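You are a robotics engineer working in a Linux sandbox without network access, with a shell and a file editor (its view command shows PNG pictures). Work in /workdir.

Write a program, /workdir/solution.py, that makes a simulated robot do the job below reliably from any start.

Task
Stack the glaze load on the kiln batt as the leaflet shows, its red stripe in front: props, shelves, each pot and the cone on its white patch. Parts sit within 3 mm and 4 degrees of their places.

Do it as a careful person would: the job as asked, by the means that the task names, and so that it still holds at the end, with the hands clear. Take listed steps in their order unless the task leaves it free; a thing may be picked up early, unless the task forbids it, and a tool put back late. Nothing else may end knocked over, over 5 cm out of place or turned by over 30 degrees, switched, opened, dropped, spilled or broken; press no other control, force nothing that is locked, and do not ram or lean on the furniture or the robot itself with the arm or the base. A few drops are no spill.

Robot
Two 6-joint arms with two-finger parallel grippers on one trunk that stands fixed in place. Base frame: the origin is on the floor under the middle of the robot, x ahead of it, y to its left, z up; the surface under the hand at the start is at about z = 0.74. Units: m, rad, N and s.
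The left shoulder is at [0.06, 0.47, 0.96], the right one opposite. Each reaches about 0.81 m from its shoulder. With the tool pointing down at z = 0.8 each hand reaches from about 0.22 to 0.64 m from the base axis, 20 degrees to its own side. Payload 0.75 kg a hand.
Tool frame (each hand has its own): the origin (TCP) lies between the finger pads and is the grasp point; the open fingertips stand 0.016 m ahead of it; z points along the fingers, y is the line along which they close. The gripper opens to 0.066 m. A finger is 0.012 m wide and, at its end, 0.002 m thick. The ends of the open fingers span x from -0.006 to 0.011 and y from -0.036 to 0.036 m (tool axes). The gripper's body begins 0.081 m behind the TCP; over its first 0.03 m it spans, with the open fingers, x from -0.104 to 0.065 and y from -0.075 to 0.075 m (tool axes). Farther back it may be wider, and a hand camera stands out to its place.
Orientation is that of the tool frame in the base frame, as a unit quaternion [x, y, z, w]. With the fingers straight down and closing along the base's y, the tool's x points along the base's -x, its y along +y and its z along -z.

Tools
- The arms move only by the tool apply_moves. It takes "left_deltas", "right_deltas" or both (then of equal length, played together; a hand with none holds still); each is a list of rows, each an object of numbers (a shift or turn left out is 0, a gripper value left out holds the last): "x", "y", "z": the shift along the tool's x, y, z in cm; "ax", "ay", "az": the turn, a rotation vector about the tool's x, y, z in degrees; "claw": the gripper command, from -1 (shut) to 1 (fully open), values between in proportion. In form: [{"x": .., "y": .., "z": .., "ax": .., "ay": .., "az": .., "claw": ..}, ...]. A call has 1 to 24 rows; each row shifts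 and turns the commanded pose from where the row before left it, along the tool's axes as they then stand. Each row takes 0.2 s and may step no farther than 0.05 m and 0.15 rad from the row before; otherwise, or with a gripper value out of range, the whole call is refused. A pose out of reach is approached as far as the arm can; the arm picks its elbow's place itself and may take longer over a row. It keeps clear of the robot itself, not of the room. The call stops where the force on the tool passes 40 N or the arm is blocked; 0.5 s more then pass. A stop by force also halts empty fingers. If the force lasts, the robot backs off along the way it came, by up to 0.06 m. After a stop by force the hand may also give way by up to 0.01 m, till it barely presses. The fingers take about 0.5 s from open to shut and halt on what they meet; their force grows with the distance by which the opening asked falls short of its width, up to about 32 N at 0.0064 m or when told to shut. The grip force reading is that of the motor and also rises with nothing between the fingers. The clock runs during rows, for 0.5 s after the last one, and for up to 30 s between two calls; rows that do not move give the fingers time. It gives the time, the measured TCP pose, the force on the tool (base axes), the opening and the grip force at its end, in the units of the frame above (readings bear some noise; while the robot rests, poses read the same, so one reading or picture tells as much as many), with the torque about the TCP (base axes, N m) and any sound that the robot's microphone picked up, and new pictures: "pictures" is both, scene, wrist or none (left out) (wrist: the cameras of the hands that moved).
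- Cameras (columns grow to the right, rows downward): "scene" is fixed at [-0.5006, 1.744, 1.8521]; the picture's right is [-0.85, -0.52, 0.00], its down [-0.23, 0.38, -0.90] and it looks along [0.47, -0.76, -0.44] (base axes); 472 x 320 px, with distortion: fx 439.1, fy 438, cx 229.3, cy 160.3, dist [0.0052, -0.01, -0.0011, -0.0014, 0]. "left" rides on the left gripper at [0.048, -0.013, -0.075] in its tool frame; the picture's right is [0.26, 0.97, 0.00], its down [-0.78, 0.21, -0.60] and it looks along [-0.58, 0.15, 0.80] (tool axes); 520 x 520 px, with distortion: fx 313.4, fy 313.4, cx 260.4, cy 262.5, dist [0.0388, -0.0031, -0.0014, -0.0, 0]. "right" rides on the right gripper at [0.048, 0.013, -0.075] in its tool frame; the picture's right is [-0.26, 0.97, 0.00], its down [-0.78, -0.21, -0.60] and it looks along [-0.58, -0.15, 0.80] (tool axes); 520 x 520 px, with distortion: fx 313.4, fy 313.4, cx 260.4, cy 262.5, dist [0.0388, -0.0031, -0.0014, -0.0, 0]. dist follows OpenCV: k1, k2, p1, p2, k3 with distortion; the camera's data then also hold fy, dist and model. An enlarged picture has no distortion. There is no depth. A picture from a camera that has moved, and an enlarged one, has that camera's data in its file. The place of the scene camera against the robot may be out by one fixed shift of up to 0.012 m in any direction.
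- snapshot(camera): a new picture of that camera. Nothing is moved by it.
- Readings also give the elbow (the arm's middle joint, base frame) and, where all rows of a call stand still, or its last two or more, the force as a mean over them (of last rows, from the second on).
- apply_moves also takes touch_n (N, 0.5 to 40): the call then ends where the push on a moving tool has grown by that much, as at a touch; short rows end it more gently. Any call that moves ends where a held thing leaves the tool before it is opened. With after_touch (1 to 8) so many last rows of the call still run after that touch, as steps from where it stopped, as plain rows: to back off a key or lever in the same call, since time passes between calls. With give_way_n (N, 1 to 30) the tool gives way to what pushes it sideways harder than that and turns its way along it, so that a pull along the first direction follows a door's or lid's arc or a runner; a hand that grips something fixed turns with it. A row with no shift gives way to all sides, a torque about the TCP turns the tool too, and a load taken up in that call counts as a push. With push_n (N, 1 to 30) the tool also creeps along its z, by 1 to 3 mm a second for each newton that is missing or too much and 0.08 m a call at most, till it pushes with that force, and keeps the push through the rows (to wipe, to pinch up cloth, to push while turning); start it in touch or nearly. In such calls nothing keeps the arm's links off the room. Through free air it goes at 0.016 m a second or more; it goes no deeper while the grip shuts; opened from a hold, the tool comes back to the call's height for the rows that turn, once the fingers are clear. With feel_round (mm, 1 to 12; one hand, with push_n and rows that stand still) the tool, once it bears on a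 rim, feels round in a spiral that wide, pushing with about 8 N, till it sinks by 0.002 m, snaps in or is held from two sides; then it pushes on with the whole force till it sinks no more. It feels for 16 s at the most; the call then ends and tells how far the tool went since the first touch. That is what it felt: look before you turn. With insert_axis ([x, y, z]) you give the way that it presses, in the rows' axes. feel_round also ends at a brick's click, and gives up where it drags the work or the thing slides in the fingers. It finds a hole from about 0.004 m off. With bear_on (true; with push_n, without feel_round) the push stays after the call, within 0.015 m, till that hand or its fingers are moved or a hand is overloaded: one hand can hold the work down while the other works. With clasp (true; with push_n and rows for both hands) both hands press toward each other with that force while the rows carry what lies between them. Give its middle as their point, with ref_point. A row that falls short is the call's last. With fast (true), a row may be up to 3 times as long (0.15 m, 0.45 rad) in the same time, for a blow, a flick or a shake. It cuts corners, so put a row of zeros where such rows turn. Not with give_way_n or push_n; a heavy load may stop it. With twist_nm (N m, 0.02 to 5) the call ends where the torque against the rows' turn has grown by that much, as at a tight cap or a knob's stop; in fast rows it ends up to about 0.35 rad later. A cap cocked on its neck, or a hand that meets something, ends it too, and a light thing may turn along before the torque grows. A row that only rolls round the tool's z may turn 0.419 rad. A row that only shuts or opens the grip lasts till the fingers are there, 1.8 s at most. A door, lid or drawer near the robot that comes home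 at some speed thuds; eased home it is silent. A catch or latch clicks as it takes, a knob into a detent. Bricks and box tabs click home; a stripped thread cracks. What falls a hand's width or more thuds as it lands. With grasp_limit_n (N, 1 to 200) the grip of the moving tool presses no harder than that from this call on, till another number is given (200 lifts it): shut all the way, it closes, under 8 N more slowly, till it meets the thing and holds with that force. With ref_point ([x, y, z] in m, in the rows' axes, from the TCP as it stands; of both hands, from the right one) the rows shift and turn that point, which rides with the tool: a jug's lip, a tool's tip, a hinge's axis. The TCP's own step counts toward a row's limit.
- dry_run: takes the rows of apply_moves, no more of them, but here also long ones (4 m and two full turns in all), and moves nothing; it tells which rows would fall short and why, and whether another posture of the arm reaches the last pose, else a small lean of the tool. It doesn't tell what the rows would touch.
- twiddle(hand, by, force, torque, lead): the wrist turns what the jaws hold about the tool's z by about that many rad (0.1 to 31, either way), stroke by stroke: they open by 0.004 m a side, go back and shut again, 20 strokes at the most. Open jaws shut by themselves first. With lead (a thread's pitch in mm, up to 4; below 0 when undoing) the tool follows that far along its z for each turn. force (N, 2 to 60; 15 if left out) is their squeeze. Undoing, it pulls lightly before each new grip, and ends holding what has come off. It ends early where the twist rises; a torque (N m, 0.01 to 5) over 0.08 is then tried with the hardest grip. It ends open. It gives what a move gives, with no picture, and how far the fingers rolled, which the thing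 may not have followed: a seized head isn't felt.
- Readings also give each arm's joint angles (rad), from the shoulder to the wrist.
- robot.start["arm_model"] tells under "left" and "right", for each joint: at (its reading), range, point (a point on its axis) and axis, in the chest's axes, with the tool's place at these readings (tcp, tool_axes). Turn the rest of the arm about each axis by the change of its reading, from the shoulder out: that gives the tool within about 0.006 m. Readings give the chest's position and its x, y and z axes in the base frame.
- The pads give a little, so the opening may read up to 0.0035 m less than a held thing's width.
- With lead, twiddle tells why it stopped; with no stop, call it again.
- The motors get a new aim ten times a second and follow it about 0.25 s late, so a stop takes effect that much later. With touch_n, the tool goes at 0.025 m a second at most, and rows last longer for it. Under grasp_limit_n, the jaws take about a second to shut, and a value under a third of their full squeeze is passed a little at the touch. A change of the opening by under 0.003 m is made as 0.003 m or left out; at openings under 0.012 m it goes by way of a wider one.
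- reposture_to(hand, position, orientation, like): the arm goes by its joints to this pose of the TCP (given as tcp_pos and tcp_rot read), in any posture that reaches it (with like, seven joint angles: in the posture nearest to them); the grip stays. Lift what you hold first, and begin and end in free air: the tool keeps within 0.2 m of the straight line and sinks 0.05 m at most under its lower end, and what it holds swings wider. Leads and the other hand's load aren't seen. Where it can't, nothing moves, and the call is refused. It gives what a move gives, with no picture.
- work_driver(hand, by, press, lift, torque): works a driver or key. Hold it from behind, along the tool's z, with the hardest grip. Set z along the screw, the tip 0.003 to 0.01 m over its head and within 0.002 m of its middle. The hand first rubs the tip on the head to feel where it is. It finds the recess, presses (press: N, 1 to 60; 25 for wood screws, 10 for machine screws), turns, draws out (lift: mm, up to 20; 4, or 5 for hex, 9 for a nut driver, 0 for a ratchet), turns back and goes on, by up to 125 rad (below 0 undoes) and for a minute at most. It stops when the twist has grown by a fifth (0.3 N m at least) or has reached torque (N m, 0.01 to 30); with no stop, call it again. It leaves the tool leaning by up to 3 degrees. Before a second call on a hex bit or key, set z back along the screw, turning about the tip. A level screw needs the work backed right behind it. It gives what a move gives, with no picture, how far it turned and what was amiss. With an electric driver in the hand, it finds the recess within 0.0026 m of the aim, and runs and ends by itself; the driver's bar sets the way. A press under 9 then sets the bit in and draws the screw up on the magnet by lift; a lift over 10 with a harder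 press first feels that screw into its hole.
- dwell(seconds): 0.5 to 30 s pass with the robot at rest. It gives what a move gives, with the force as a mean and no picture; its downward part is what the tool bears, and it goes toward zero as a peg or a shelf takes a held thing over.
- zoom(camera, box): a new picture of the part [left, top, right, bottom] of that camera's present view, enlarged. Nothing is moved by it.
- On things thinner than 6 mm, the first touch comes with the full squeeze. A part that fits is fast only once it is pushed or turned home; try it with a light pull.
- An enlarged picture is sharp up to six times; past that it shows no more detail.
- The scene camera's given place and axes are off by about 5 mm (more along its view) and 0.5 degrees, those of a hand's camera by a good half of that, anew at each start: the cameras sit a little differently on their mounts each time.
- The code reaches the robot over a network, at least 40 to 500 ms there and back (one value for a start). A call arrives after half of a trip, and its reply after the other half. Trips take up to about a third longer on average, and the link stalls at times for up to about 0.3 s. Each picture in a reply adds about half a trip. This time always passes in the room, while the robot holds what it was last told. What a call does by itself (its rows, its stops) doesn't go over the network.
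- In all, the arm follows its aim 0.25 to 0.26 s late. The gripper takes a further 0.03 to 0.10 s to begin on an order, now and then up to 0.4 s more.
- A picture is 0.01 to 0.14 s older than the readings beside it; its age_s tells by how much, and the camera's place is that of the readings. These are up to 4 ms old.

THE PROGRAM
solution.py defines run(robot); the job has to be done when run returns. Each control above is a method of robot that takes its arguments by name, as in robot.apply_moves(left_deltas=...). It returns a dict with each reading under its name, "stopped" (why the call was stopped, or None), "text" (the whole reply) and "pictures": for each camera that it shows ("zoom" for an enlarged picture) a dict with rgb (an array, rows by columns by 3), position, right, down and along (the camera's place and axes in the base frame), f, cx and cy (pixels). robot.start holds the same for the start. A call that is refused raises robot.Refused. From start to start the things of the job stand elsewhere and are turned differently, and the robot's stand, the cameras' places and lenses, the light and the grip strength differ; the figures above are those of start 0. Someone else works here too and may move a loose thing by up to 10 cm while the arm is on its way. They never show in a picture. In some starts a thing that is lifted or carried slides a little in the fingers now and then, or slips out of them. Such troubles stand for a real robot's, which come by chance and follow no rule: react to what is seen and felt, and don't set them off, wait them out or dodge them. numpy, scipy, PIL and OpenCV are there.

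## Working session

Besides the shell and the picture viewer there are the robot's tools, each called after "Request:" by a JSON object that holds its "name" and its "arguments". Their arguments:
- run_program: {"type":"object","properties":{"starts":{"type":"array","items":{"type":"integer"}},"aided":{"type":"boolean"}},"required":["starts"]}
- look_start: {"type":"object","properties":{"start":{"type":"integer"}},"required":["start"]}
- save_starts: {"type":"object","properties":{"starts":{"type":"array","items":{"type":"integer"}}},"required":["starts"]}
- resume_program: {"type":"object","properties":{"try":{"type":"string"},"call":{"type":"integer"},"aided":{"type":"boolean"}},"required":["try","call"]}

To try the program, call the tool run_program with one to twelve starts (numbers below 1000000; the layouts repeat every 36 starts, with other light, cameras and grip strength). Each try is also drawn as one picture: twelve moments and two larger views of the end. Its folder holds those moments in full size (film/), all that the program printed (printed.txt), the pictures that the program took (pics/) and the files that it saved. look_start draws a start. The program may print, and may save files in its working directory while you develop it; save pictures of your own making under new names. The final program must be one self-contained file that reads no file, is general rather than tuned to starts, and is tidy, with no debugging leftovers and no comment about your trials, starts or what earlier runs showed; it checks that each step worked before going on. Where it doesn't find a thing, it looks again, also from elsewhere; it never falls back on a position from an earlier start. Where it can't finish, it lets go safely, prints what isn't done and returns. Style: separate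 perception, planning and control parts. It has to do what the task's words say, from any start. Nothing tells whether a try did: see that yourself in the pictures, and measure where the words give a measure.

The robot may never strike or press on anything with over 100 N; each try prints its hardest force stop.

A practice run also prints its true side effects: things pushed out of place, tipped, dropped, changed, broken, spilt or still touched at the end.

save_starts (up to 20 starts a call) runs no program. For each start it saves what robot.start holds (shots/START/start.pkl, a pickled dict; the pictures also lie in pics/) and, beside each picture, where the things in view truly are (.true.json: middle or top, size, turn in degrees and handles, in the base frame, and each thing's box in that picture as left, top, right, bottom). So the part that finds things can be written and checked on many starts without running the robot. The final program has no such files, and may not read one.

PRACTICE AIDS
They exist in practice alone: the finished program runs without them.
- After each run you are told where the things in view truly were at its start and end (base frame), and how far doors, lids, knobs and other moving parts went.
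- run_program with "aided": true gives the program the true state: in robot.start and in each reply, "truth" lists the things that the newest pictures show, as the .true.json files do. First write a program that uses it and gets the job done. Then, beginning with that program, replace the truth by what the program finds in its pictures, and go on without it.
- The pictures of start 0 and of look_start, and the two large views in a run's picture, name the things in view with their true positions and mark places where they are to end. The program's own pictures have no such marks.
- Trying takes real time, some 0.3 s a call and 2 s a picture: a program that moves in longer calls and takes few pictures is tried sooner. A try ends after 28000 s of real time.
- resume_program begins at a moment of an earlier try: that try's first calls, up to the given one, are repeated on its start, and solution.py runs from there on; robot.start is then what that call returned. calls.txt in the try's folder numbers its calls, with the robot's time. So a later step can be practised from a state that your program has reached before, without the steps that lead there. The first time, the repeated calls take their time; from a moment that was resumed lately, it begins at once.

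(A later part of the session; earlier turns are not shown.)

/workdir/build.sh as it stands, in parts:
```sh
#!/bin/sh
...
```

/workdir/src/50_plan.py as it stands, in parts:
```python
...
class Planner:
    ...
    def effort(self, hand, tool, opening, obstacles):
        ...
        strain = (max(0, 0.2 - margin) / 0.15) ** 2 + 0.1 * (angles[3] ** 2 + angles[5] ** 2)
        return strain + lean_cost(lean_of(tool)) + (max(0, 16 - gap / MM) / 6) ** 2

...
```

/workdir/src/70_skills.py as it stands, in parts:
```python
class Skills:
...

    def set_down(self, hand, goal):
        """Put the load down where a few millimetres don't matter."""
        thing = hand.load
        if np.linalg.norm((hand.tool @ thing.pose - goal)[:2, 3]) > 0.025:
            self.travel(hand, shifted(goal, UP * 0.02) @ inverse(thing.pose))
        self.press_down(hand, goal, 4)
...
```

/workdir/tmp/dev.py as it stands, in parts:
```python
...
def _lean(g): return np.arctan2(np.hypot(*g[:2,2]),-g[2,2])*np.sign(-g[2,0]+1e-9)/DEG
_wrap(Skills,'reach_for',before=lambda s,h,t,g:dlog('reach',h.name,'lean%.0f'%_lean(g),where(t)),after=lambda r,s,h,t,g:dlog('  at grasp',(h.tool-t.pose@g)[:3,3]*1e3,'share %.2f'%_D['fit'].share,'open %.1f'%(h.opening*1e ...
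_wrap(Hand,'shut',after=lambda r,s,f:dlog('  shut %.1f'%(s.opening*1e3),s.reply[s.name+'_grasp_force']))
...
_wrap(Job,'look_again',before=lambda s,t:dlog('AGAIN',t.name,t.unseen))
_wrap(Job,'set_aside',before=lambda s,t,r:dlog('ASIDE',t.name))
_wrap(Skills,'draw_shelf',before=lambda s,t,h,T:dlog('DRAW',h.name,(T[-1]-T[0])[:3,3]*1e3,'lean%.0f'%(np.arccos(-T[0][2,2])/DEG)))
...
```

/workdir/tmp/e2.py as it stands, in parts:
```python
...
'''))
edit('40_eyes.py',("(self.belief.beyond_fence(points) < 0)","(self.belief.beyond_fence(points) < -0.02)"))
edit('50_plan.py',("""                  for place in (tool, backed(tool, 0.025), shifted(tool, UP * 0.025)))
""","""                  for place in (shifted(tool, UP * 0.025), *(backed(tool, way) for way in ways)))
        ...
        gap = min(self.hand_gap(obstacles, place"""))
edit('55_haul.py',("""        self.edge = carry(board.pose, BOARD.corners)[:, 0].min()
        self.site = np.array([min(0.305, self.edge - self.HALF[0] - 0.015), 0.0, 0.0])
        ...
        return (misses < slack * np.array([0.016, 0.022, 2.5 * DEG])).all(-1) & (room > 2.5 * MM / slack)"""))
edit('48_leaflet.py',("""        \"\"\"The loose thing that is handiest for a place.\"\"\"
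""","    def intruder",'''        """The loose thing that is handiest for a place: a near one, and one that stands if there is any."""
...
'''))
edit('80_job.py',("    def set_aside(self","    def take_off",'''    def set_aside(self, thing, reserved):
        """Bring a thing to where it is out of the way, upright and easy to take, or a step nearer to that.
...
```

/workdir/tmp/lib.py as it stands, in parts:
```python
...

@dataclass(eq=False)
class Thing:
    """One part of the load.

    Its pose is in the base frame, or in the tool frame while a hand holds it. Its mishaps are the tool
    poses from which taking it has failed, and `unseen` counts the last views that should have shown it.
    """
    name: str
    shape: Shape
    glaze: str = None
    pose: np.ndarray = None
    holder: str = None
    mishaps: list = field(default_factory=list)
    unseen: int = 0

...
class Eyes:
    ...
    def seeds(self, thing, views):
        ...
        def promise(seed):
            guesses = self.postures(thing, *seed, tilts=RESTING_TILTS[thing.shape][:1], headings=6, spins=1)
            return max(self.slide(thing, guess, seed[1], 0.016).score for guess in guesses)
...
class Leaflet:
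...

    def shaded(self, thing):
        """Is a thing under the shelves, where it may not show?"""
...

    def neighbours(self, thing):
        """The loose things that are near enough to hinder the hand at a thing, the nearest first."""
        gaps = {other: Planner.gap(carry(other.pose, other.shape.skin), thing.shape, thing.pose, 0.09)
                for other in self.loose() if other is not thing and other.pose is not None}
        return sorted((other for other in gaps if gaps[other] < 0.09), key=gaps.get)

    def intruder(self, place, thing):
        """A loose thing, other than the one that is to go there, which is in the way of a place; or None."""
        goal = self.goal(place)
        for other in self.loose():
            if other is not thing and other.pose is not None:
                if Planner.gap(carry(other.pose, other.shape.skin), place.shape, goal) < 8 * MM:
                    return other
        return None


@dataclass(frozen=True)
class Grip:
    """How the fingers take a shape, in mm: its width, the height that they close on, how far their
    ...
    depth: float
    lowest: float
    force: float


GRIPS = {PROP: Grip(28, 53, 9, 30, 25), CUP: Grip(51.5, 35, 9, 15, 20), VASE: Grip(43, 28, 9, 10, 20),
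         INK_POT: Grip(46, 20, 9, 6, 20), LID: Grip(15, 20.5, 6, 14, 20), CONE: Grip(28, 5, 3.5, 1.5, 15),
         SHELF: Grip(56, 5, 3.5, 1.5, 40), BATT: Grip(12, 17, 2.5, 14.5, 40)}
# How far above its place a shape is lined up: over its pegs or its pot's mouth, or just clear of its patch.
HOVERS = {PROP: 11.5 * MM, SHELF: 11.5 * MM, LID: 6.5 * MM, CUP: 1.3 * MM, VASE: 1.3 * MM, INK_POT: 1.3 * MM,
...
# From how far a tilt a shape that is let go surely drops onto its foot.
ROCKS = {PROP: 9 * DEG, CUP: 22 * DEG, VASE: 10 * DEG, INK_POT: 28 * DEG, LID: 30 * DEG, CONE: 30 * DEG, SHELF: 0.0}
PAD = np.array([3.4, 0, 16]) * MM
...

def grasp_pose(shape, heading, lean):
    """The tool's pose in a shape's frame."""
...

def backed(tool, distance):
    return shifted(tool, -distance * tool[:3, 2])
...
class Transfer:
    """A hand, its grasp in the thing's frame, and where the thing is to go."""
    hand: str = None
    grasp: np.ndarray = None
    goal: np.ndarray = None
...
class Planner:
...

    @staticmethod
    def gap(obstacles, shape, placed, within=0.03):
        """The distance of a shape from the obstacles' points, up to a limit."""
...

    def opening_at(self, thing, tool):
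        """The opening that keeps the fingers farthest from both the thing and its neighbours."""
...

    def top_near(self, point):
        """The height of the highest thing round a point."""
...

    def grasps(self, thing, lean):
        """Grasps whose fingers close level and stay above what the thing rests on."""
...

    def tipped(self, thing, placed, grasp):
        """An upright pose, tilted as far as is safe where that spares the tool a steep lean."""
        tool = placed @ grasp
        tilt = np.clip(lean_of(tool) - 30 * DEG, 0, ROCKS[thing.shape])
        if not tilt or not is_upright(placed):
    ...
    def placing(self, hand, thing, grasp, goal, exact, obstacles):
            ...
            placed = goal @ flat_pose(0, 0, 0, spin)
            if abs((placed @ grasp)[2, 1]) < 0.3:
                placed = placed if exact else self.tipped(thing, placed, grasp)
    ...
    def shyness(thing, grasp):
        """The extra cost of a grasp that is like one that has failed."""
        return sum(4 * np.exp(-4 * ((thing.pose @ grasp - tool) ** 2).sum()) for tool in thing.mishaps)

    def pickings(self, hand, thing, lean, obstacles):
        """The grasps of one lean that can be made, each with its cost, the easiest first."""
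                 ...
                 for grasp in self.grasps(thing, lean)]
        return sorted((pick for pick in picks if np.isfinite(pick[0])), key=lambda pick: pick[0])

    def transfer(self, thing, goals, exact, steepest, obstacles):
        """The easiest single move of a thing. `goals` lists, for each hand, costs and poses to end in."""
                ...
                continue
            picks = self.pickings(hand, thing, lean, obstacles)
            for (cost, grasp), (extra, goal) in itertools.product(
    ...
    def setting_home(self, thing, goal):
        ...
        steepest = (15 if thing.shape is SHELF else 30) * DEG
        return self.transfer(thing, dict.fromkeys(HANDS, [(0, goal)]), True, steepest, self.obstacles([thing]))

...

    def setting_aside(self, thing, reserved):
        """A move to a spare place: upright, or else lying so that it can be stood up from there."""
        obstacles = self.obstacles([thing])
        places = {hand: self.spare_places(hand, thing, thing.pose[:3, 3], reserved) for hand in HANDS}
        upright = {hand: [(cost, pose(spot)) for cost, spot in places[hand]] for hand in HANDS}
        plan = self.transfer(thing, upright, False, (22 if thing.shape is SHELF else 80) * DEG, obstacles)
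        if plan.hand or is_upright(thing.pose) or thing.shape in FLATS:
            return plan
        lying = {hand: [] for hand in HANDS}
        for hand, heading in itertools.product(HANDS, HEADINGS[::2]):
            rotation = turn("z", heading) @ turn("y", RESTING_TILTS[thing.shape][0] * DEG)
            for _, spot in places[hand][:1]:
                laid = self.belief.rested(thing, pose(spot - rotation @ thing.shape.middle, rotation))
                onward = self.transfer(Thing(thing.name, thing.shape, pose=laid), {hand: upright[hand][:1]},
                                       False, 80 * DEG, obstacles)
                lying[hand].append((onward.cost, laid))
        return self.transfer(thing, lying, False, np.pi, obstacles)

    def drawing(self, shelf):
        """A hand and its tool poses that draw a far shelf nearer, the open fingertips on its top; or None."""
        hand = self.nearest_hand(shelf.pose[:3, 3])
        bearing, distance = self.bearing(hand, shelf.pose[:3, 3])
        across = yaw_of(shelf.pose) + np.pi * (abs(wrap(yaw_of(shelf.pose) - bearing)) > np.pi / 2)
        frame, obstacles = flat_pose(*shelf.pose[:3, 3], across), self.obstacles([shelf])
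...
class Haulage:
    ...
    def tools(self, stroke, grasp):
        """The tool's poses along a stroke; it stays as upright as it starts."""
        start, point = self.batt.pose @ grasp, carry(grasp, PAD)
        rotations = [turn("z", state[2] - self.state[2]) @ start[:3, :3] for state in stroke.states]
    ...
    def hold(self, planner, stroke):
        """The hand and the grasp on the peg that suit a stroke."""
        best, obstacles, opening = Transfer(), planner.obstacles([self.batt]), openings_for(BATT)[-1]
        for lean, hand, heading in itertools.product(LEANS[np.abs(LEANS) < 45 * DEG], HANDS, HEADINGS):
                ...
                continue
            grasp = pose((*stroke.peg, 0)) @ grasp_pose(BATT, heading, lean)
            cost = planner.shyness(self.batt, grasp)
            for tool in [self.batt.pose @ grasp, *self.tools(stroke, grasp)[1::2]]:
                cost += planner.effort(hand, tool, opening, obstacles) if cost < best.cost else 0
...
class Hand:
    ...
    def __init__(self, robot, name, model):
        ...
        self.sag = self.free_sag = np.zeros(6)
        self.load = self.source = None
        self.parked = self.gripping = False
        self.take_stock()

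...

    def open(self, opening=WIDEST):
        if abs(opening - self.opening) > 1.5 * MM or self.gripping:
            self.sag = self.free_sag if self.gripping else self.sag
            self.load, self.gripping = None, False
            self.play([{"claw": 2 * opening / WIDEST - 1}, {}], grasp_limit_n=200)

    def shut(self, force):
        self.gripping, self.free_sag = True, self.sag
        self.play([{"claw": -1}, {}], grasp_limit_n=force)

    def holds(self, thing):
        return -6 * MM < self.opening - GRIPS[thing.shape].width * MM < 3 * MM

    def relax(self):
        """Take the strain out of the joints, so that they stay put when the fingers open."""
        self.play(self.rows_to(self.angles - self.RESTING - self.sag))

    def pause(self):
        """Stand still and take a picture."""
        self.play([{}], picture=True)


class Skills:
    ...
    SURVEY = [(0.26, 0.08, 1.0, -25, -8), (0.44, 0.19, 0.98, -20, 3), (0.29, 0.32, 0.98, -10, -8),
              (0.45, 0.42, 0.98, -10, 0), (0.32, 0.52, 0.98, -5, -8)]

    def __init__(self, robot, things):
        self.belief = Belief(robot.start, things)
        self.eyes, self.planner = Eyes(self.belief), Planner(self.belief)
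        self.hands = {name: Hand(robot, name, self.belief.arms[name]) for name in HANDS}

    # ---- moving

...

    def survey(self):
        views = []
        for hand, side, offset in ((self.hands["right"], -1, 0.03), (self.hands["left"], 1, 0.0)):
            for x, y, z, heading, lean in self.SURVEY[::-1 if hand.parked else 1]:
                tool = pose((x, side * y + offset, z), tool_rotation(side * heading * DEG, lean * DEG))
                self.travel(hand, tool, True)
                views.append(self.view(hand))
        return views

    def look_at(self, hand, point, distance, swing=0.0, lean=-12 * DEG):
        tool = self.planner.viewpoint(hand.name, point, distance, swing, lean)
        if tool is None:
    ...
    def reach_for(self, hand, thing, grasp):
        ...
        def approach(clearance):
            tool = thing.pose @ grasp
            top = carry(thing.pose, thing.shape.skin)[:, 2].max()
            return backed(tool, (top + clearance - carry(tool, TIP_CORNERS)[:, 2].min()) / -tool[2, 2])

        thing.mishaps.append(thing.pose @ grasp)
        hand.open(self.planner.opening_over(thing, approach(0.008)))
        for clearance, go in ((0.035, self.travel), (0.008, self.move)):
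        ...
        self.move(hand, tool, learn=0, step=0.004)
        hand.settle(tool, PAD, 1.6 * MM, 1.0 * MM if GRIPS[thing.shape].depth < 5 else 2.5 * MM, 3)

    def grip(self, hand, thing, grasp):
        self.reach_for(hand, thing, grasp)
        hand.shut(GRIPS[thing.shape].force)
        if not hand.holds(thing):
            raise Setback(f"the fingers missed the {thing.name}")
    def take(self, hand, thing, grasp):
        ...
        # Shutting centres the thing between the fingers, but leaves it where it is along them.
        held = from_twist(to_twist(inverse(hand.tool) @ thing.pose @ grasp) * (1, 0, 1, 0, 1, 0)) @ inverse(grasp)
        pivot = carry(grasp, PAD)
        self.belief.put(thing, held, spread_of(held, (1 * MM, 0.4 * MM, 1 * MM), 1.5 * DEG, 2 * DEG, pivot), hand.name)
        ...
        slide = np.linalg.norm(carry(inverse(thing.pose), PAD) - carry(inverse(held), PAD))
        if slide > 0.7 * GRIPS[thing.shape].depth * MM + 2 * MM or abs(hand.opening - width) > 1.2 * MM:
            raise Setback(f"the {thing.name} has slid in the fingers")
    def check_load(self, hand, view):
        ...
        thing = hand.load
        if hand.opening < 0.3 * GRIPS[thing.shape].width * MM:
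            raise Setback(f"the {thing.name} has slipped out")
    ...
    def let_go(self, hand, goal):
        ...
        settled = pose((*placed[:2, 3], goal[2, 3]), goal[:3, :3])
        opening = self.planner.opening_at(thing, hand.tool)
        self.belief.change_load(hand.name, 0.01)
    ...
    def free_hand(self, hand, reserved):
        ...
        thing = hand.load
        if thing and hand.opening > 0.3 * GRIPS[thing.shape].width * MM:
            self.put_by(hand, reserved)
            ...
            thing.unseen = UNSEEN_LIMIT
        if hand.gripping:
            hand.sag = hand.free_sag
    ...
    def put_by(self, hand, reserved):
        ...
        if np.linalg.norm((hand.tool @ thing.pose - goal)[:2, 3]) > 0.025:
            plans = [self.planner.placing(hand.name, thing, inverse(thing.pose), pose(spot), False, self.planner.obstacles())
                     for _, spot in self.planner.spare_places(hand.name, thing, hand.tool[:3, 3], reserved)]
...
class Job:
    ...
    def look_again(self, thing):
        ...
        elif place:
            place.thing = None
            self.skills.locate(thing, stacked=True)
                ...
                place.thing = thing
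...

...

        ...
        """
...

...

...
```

View /workdir/tmp/a.png

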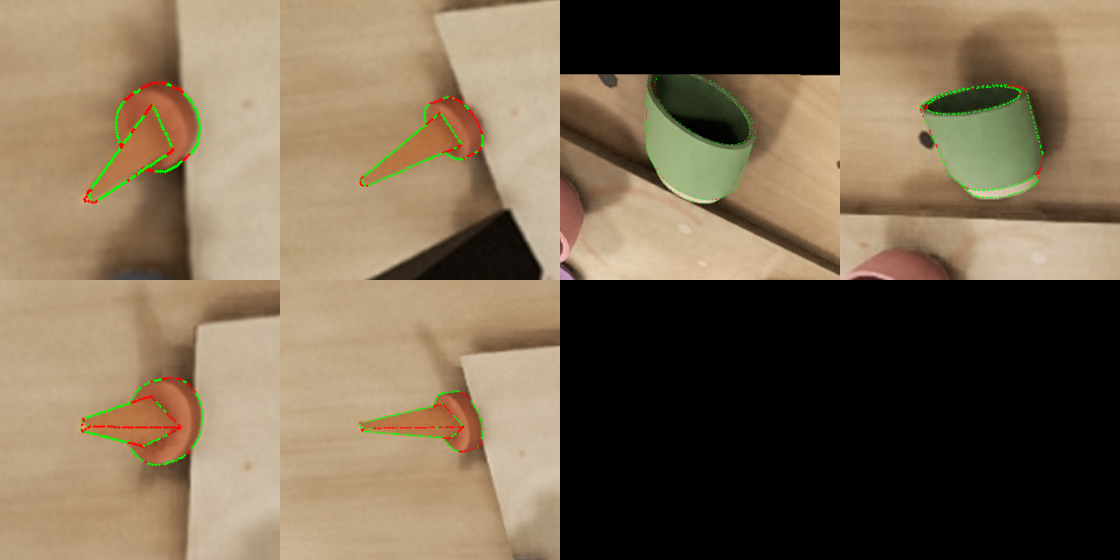

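```bash
cd /workdir/tmp; cat > e3.py <<'E'
from ed import edit
edit('40_eyes.py',("headings=6, spins=1)","headings=14, spins=1)"))
edit('50_plan.py',
("GRIPS = {PROP","# How far above its place",'''# A shape is stacked with its first grip; the others are for when it lies where that one doesn't fit.
GRIPS = {PROP: [Grip(28, 53, 9, 30, 25), Grip(23, 36, 6, 15, 25), Grip(23, 20, 6, 5, 25)],
         CUP: [Grip(51.5, 35, 9, 15, 20), Grip(50.5, 24, 4, 8, 20)],
         VASE: [Grip(43, 28, 9, 10, 20), Grip(20, 59, 6, 45, 20)],
         INK_POT: [Grip(46, 20, 9, 6, 20)],
         LID: [Grip(15, 20.5, 6, 14, 20), Grip(43, 8, 5, 1.5, 20)],
         CONE: [Grip(28, 5, 3.5, 1.5, 15), Grip(13, 19, 5, 11, 15)],
         SHELF: [Grip(56, 5, 3.5, 1.5, 40)]}
PEG_GRIP = Grip(12, 17, 2.5, 14.5, 40)
'''),
("LID: 30 * DEG","LID: 50 * DEG"),
("def grasp_pose(","def backed(",'''@dataclass
class Grasp:
    """A grip, and the tool's pose in the frame of the thing."""
    grip: Grip
    tool: np.ndarray


def grasp_of(grip, heading, lean, at=(0, 0)):
    rotation = tool_rotation(heading, lean)
    tool = pose((*at, grip.height * MM) - rotation @ (PAD - UP * grip.depth * MM), rotation)
    return Grasp(grip, shifted(tool, UP * max(0, grip.lowest * MM - carry(tool, TIP_CORNERS)[:, 2].min())))


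'''),
('''    lowest: float
    force: float
''','''    lowest: float
    force: float

    @property
    def openings(self):
        """Openings that leave the thing free, the tightest first."""
        return [min(WIDEST, (self.width + room) * MM) for room in (7, 10, 13, 16)]
'''),
('''"""A hand, its grasp in the thing's frame, and where the thing is to go."""
    hand: str = None
    grasp: np.ndarray = None''','''"""A hand, its grasp, and where the thing is to go."""
    hand: str = None
    grasp: Grasp = None'''),
("    def opening_at(","    def top_near",'''    def opening_at(self, thing, grip, tool):
        """The opening that keeps the fingers farthest from both the thing and its neighbours."""
        obstacles = self.obstacles([thing])
        return max(grip.openings,
                   key=lambda opening: min((opening - grip.width * MM) / 2, self.hand_gap(obstacles, tool, opening)))

    def opening_over(self, thing, grip, tool):
        """The widest opening, and so the best view, that keeps clear of a thing's neighbours."""
        obstacles = self.obstacles([thing])
        return next((opening for opening in np.linspace(WIDEST, grip.openings[0], 5)
                     if self.hand_gap(obstacles, tool, opening) > 6 * MM), grip.openings[0])

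'''),
("    def grasps(self","    def tipped",'''    def grasps(self, thing, grip, lean):
        """Grasps whose fingers close level and stay above what the thing rests on."""
        if thing.shape is SHELF:
            headings = (np.pi / 2, -np.pi / 2)
        else:
            headings = HEADINGS + np.arctan2(thing.pose[2, 1], thing.pose[2, 0])
        grasps = (grasp_of(grip, heading, lean) for heading in headings)
        return [grasp for grasp in grasps
                if abs(thing.pose[2, :3] @ grasp.tool[:3, 1]) < (0.5 if thing.shape is SHELF else 0.15)]

'''),
("        tool = placed @ grasp\n        tilt","        tool = placed @ grasp.tool\n        tilt"),
("            if abs((placed @ grasp)[2, 1])","    @staticmethod\n    def shyness",'''            if abs((placed @ grasp.tool)[2, 1]) < 0.3:
                placed = placed if exact else self.tipped(thing, placed, grasp)
                cost = self.effort(hand, placed @ grasp.tool, grasp.grip.openings[0], obstacles)
                if cost < best.cost:
                    best = Transfer(hand, grasp, placed, cost)
        return best

'''),
("((thing.pose @ grasp - tool)","((thing.pose @ grasp.tool - tool)"),
("    def pickings(","        return sorted((pick",'''    def pickings(self, hand, thing, grip, lean, obstacles):
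        """The grasps of one lean that can be made, each with its cost, the easiest first."""
        picks = [(self.shyness(thing, grasp) + self.effort(hand, thing.pose @ grasp.tool, grip.openings[0], obstacles),
                  grasp) for grasp in self.grasps(thing, grip, lean)]
'''),
("def transfer(self, thing, goals,","def transfer(self, thing, grip, goals,"),
("self.pickings(hand, thing, lean,","self.pickings(hand, thing, grip, lean,"),
("        return self.transfer(thing, dict.fromkeys(HANDS, [(0, goal)]), True, steepest, self.obstacles([thing]))",
 "        goals = dict.fromkeys(HANDS, [(0, goal)])\n        return self.transfer(thing, GRIPS[thing.shape][0], goals, True, steepest, self.obstacles([thing]))"),
("    def setting_aside(","    def drawing(",'''    def setting_aside(self, thing, reserved):
        """A move to a spare place: upright, or else lying so that it can be stood up from there."""
        obstacles, grips = self.obstacles([thing]), GRIPS[thing.shape]
        places = {hand: self.spare_places(hand, thing, thing.pose[:3, 3], reserved) for hand in HANDS}
        upright = {hand: [(cost, pose(spot)) for cost, spot in places[hand]] for hand in HANDS}

        def first_plan(mover, goals, steepest):
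            plans = (self.transfer(mover, grip, goals, False, steepest * DEG, obstacles) for grip in grips)
            return next((plan for plan in plans if plan.hand), Transfer())

        plan = first_plan(thing, upright, {SHELF: 22, LID: 104}.get(thing.shape, 80))
        if plan.hand or is_upright(thing.pose) or thing.shape in FLATS:
            return plan
        lying = {hand: [] for hand in HANDS}
        for hand, heading in itertools.product(HANDS, HEADINGS[::2]):
            rotation = turn("z", heading) @ turn("y", RESTING_TILTS[thing.shape][0] * DEG)
            for _, spot in places[hand][:1]:
                laid = self.belief.rested(thing, pose(spot - rotation @ thing.shape.middle, rotation))
                onward = first_plan(Thing(thing.name, thing.shape, pose=laid), {hand: upright[hand][:1]}, 104)
                lying[hand].append((onward.cost, laid))
        return first_plan(thing, lying, 180)

'''))
edit('55_haul.py',("start, point = self.batt.pose @ grasp, carry(grasp, PAD)","start, point = self.batt.pose @ grasp.tool, carry(grasp.tool, PAD)"),
("openings_for(BATT)[-1]","PEG_GRIP.openings[-1]"),
("pose((*stroke.peg, 0)) @ grasp_pose(BATT, heading, lean)","grasp_of(PEG_GRIP, heading, lean, stroke.peg)"),
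("[self.batt.pose @ grasp, *","[self.batt.pose @ grasp.tool, *"))
edit('60_hand.py',("""        self.load = self.source = None
        self.parked = self.gripping = False
""","""        self.grip = self.load = self.source = None
        self.parked = False
"""),
("    def open(self","    def relax",'''    def open(self, opening=WIDEST):
        if abs(opening - self.opening) > 1.5 * MM or self.grip:
            self.sag = self.free_sag if self.grip else self.sag
            self.grip = self.load = None
            self.play([{"claw": 2 * opening / WIDEST - 1}, {}], grasp_limit_n=200)

    def shut(self, grip):
        """Shut the fingers; True if they stop at about the width of the grip."""
        self.grip, self.free_sag = grip, self.sag
        self.play([{"claw": -1}, {}], grasp_limit_n=grip.force)
        return -6 * MM < self.opening - grip.width * MM < 3 * MM

    @property
    def empty(self):
        return not self.grip or self.opening < 0.3 * self.grip.width * MM

    @property
    def grasp(self):
        """How the load is held now."""
        return Grasp(self.grip, inverse(self.load.pose))

'''))
edit('70_skills.py',
("            tool = thing.pose @ grasp\n            top","            tool = thing.pose @ grasp.tool\n            top"),
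("thing.mishaps.append(thing.pose @ grasp)","thing.mishaps.append(thing.pose @ grasp.tool)"),
("opening_over(thing, approach","opening_over(thing, grasp.grip, approach"),
("        tool = thing.pose @ grasp\n        hand.open(self.planner.opening_at(thing, tool))","        tool = thing.pose @ grasp.tool\n        hand.open(self.planner.opening_at(thing, grasp.grip, tool))"),
("GRIPS[thing.shape].depth < 5","grasp.grip.depth < 5"),
("""        hand.shut(GRIPS[thing.shape].force)
        if not hand.holds(thing):""","""        if not hand.shut(grasp.grip):"""),
("""        held = from_twist(to_twist(inverse(hand.tool) @ thing.pose @ grasp) * (1, 0, 1, 0, 1, 0)) @ inverse(grasp)
        pivot = carry(grasp, PAD)""","""        miss = to_twist(inverse(hand.tool) @ thing.pose @ grasp.tool)
        held, pivot = from_twist(miss * (1, 0, 1, 0, 1, 0)) @ inverse(grasp.tool), carry(grasp.tool, PAD)"""),
("0.7 * GRIPS[thing.shape].depth","0.7 * grasp.grip.depth"),
("if hand.opening < 0.3 * GRIPS[thing.shape].width * MM:","if hand.empty:"),
("opening_at(thing, hand.tool)","opening_at(thing, hand.grip, hand.tool)"),
("openings_for(BATT)[-1]","PEG_GRIP.openings[-1]"),
("if thing and hand.opening > 0.3 * GRIPS[thing.shape].width * MM:","if thing and not hand.empty:"),
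("if hand.gripping:","if hand.grip:"),
("placing(hand.name, thing, inverse(thing.pose), pose(spot)","placing(hand.name, thing, hand.grasp, pose(spot)"),
("""        self.hands = {name: Hand(robot, name, self.belief.arms[name]) for name in HANDS}
""","""        self.hands = {name: Hand(robot, name, self.belief.arms[name]) for name in HANDS}
        self.survey_shifts = itertools.cycle(self.SURVEY_SHIFTS)
"""),
("""(0.32, 0.52, 0.98, -5, -8)]
""","""(0.32, 0.52, 0.98, -5, -8)]
    # Each survey differs from the last, so that it shows what that one missed.
    SURVEY_SHIFTS = [(0, 0, 0, 0, 0), (0.03, -0.06, -0.02, -20, 5), (0.06, -0.03, -0.03, 25, 0)]
"""),
("    def survey(self","    def look_at",'''    def survey(self):
        views, stations = [], np.add(self.SURVEY, next(self.survey_shifts))
        for hand, side, offset in ((self.hands["right"], -1, 0.03), (self.hands["left"], 1, 0.0)):
            hand.open()
            for x, y, z, heading, lean in stations[::-1 if hand.parked else 1]:
                tool = pose((x, side * y + offset, z), tool_rotation(side * heading * DEG, lean * DEG))
                self.travel(hand, tool, True)
                views.append(self.view(hand))
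        return views

'''))
edit('48_leaflet.py',("    def neighbours(","    def intruder",'''    def neighbours(self, thing):
        """The things that may hinder the hand at a thing: loose ones, then the stack from its top down."""
        def gap(other):
            return Planner.gap(carry(other.pose, other.shape.skin), thing.shape, thing.pose, 0.1)

        loose = sorted((other for other in self.loose() if other.pose is not None and gap(other) < 0.08), key=gap)
        near = [place for place in self.places if place.thing and gap(place.thing) < 0.05]
        stacked = [place.thing for place in self.places[::-1]
                   if place.thing and (place in near or any(map(place.covers, near)))]
        return [other for other in loose + stacked if other is not thing]

'''),
("    def intruder(",None,'''    def intruder(self, place, thing):
        """A loose thing, other than the one that is to go to a place, which is near that or on the batt; or None."""
        for other in self.loose():
            if other is not thing and other.pose is not None:
                skin = carry(other.pose, other.shape.skin)
                on_batt = (np.abs(carry(inverse(self.batt.pose), skin.mean(0))) < BATT.bounds[1])[:2].all()
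                awaited = any(other in free.stock and self.misfit(free, other) < 2
                              for free in self.places if not free.thing)
                if on_batt and not awaited or Planner.gap(skin, place.shape, self.goal(place)) < 8 * MM:
                    return other
        return None
'''))
edit('80_job.py',("    def set_aside(self","    def take_off",'''    def set_aside(self, thing, reserved):
        """Bring a thing out of the way. Where the hand can't get at it, its neighbours make room."""
        berth = carry(thing.pose, thing.shape.middle) + np.vstack([spokes(12) * 0.05, spokes(20) * 0.1])
        moved = self.try_setting_aside(thing, reserved)
        for neighbour in self.leaflet.neighbours(thing):
            if not moved and self.try_setting_aside(neighbour, np.vstack([reserved, berth])):
                self.skills.locate(neighbour)
                moved = self.try_setting_aside(thing, reserved)
        if not moved:
            thing.unseen = UNSEEN_LIMIT
            raise Setback(f"the {thing.name} can't be taken where it is")

    def try_setting_aside(self, thing, reserved):
        """Bring a thing to where it stands upright and is easy to take, or a step nearer to that, if there is a way."""
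        plan = self.planner.setting_aside(thing, reserved)
        drawing = self.planner.drawing(thing) if thing.shape is SHELF and not plan.hand else None
        if plan.hand:
            self.leaflet.vacate(thing)
            self.skills.take(self.hands[plan.hand], thing, plan.grasp)
            self.skills.set_down(self.hands[plan.hand], plan.goal)
            thing.mishaps.clear()
        elif drawing:
            self.skills.draw_shelf(thing, self.hands[drawing[0]], drawing[1])
        return bool(plan.hand or drawing)

'''),
("""        place.thing = None
        self.set_aside(thing, self.reserved())
""","""        self.set_aside(thing, self.reserved())
"""),
("thing, inverse(thing.pose), goal, True","thing, hand.grasp, goal, True"))
edit('48_leaflet.py',("    def shaded(",'''    def vacate(self, thing):
        for place in self.places:
            place.thing = None if place.thing is thing else place.thing

    def shaded('''))
edit('/workdir/tmp/sim.py',("s.load,s.gripping=None,False","s.load=s.grip=None"),
("def shut(s,f): s.gripping=True; s.opening=(GRIPS[G['target'].shape].width-1.5)*MM","def shut(s,g): s.grip=g; s.opening=(g.width-1.5)*MM; return True"),
("lean_of(t.pose@g)/DEG))))","lean_of(t.pose@g.tool)/DEG),g.grip.width)))"),("h.gripping=False","h.grip=None"),
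("def free_spot(J,x,centre,sigma,tilts,rng):\n    B,P=J.belief,J.planner;","def free_spot(J,x,centre,sigma,tilts,rng):\n    B,P=J.belief,J.planner; shelved=any(p.thing and p.shape is SHELF for p in J.places);"),
("        if c[0]>.21 and","        if shelved and (np.abs(c-J.batt.pose[:3,3])[:2]<(.07,.09)).all(): continue\n        if c[0]>.21 and"))
edit('/workdir/tmp/dev.py',("'lean%.0f'%_lean(g),","'lean%.0f w%.0f'%(_lean(g.tool),g.grip.width),"),("(h.tool-t.pose@g)","(h.tool-t.pose@g.tool)"),
("_wrap(Job,'set_aside',","_wrap(Job,'try_setting_aside',"))
E
python3 e3.py; cd ..; ./build.sh; cd tmp; grep -n "gripping\|openings_for\|grasp_pose\|GRIPS\[" lib.py
export OMP_NUM_THREADS=1 OPENBLAS_NUM_THREADS=1; (timeout 570 python3 sim.py 1 .15 .5 2 4 6 12 22 30 0 8 10 14 > s0.txt 2>&1 &  timeout 570 python3 sim.py 1 .15 .5 1 3 11 13 17 19 25 31 7 9 > s1.txt 2>&1; wait); cat s0.txt s1.txt
```

```text
1619:        return self.transfer(thing, GRIPS[thing.shape][0], goals, True, steepest, self.obstacles([thing]))
1638:        obstacles, grips = self.obstacles([thing]), GRIPS[thing.shape]
2 OK takes26 drops5 setbacks0 hits0 15s
4 OK takes25 drops4 setbacks0 hits0 20s
6 OK takes25 drops4 setbacks0 hits0 14s
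12 FAIL STUCK prop [590.  93. 766.] tilt90 head-157 takes42 drops7 setbacks1 hits0 74s
22 FAIL STUCK pink cup [211.  26. 765.] tilt88 head-77 takes50 drops9 setbacks1 hits0 109s
30 OK takes33 drops4 setbacks8 hits0 38s
0 OK takes20 drops1 setbacks0 hits0 11s
8 OK takes30 drops5 setbacks0 hits0 20s
10 OK takes20 drops1 setbacks0 hits0 13s
14 OK takes31 drops8 setbacks0 hits0 28s
1 FAIL STUCK cone [211.  -2. 751.] tilt99 head68 takes28 drops1 setbacks1 hits0 64s
3 OK takes33 drops7 setbacks0 hits0 29s
11 FAIL the right hand can't reach there takes39 drops8 setbacks6 hits0 52s
13 FAIL STUCK cone [215. -54. 751.] tilt99 head129 takes79 drops11 setbacks1 hits0 196s
```

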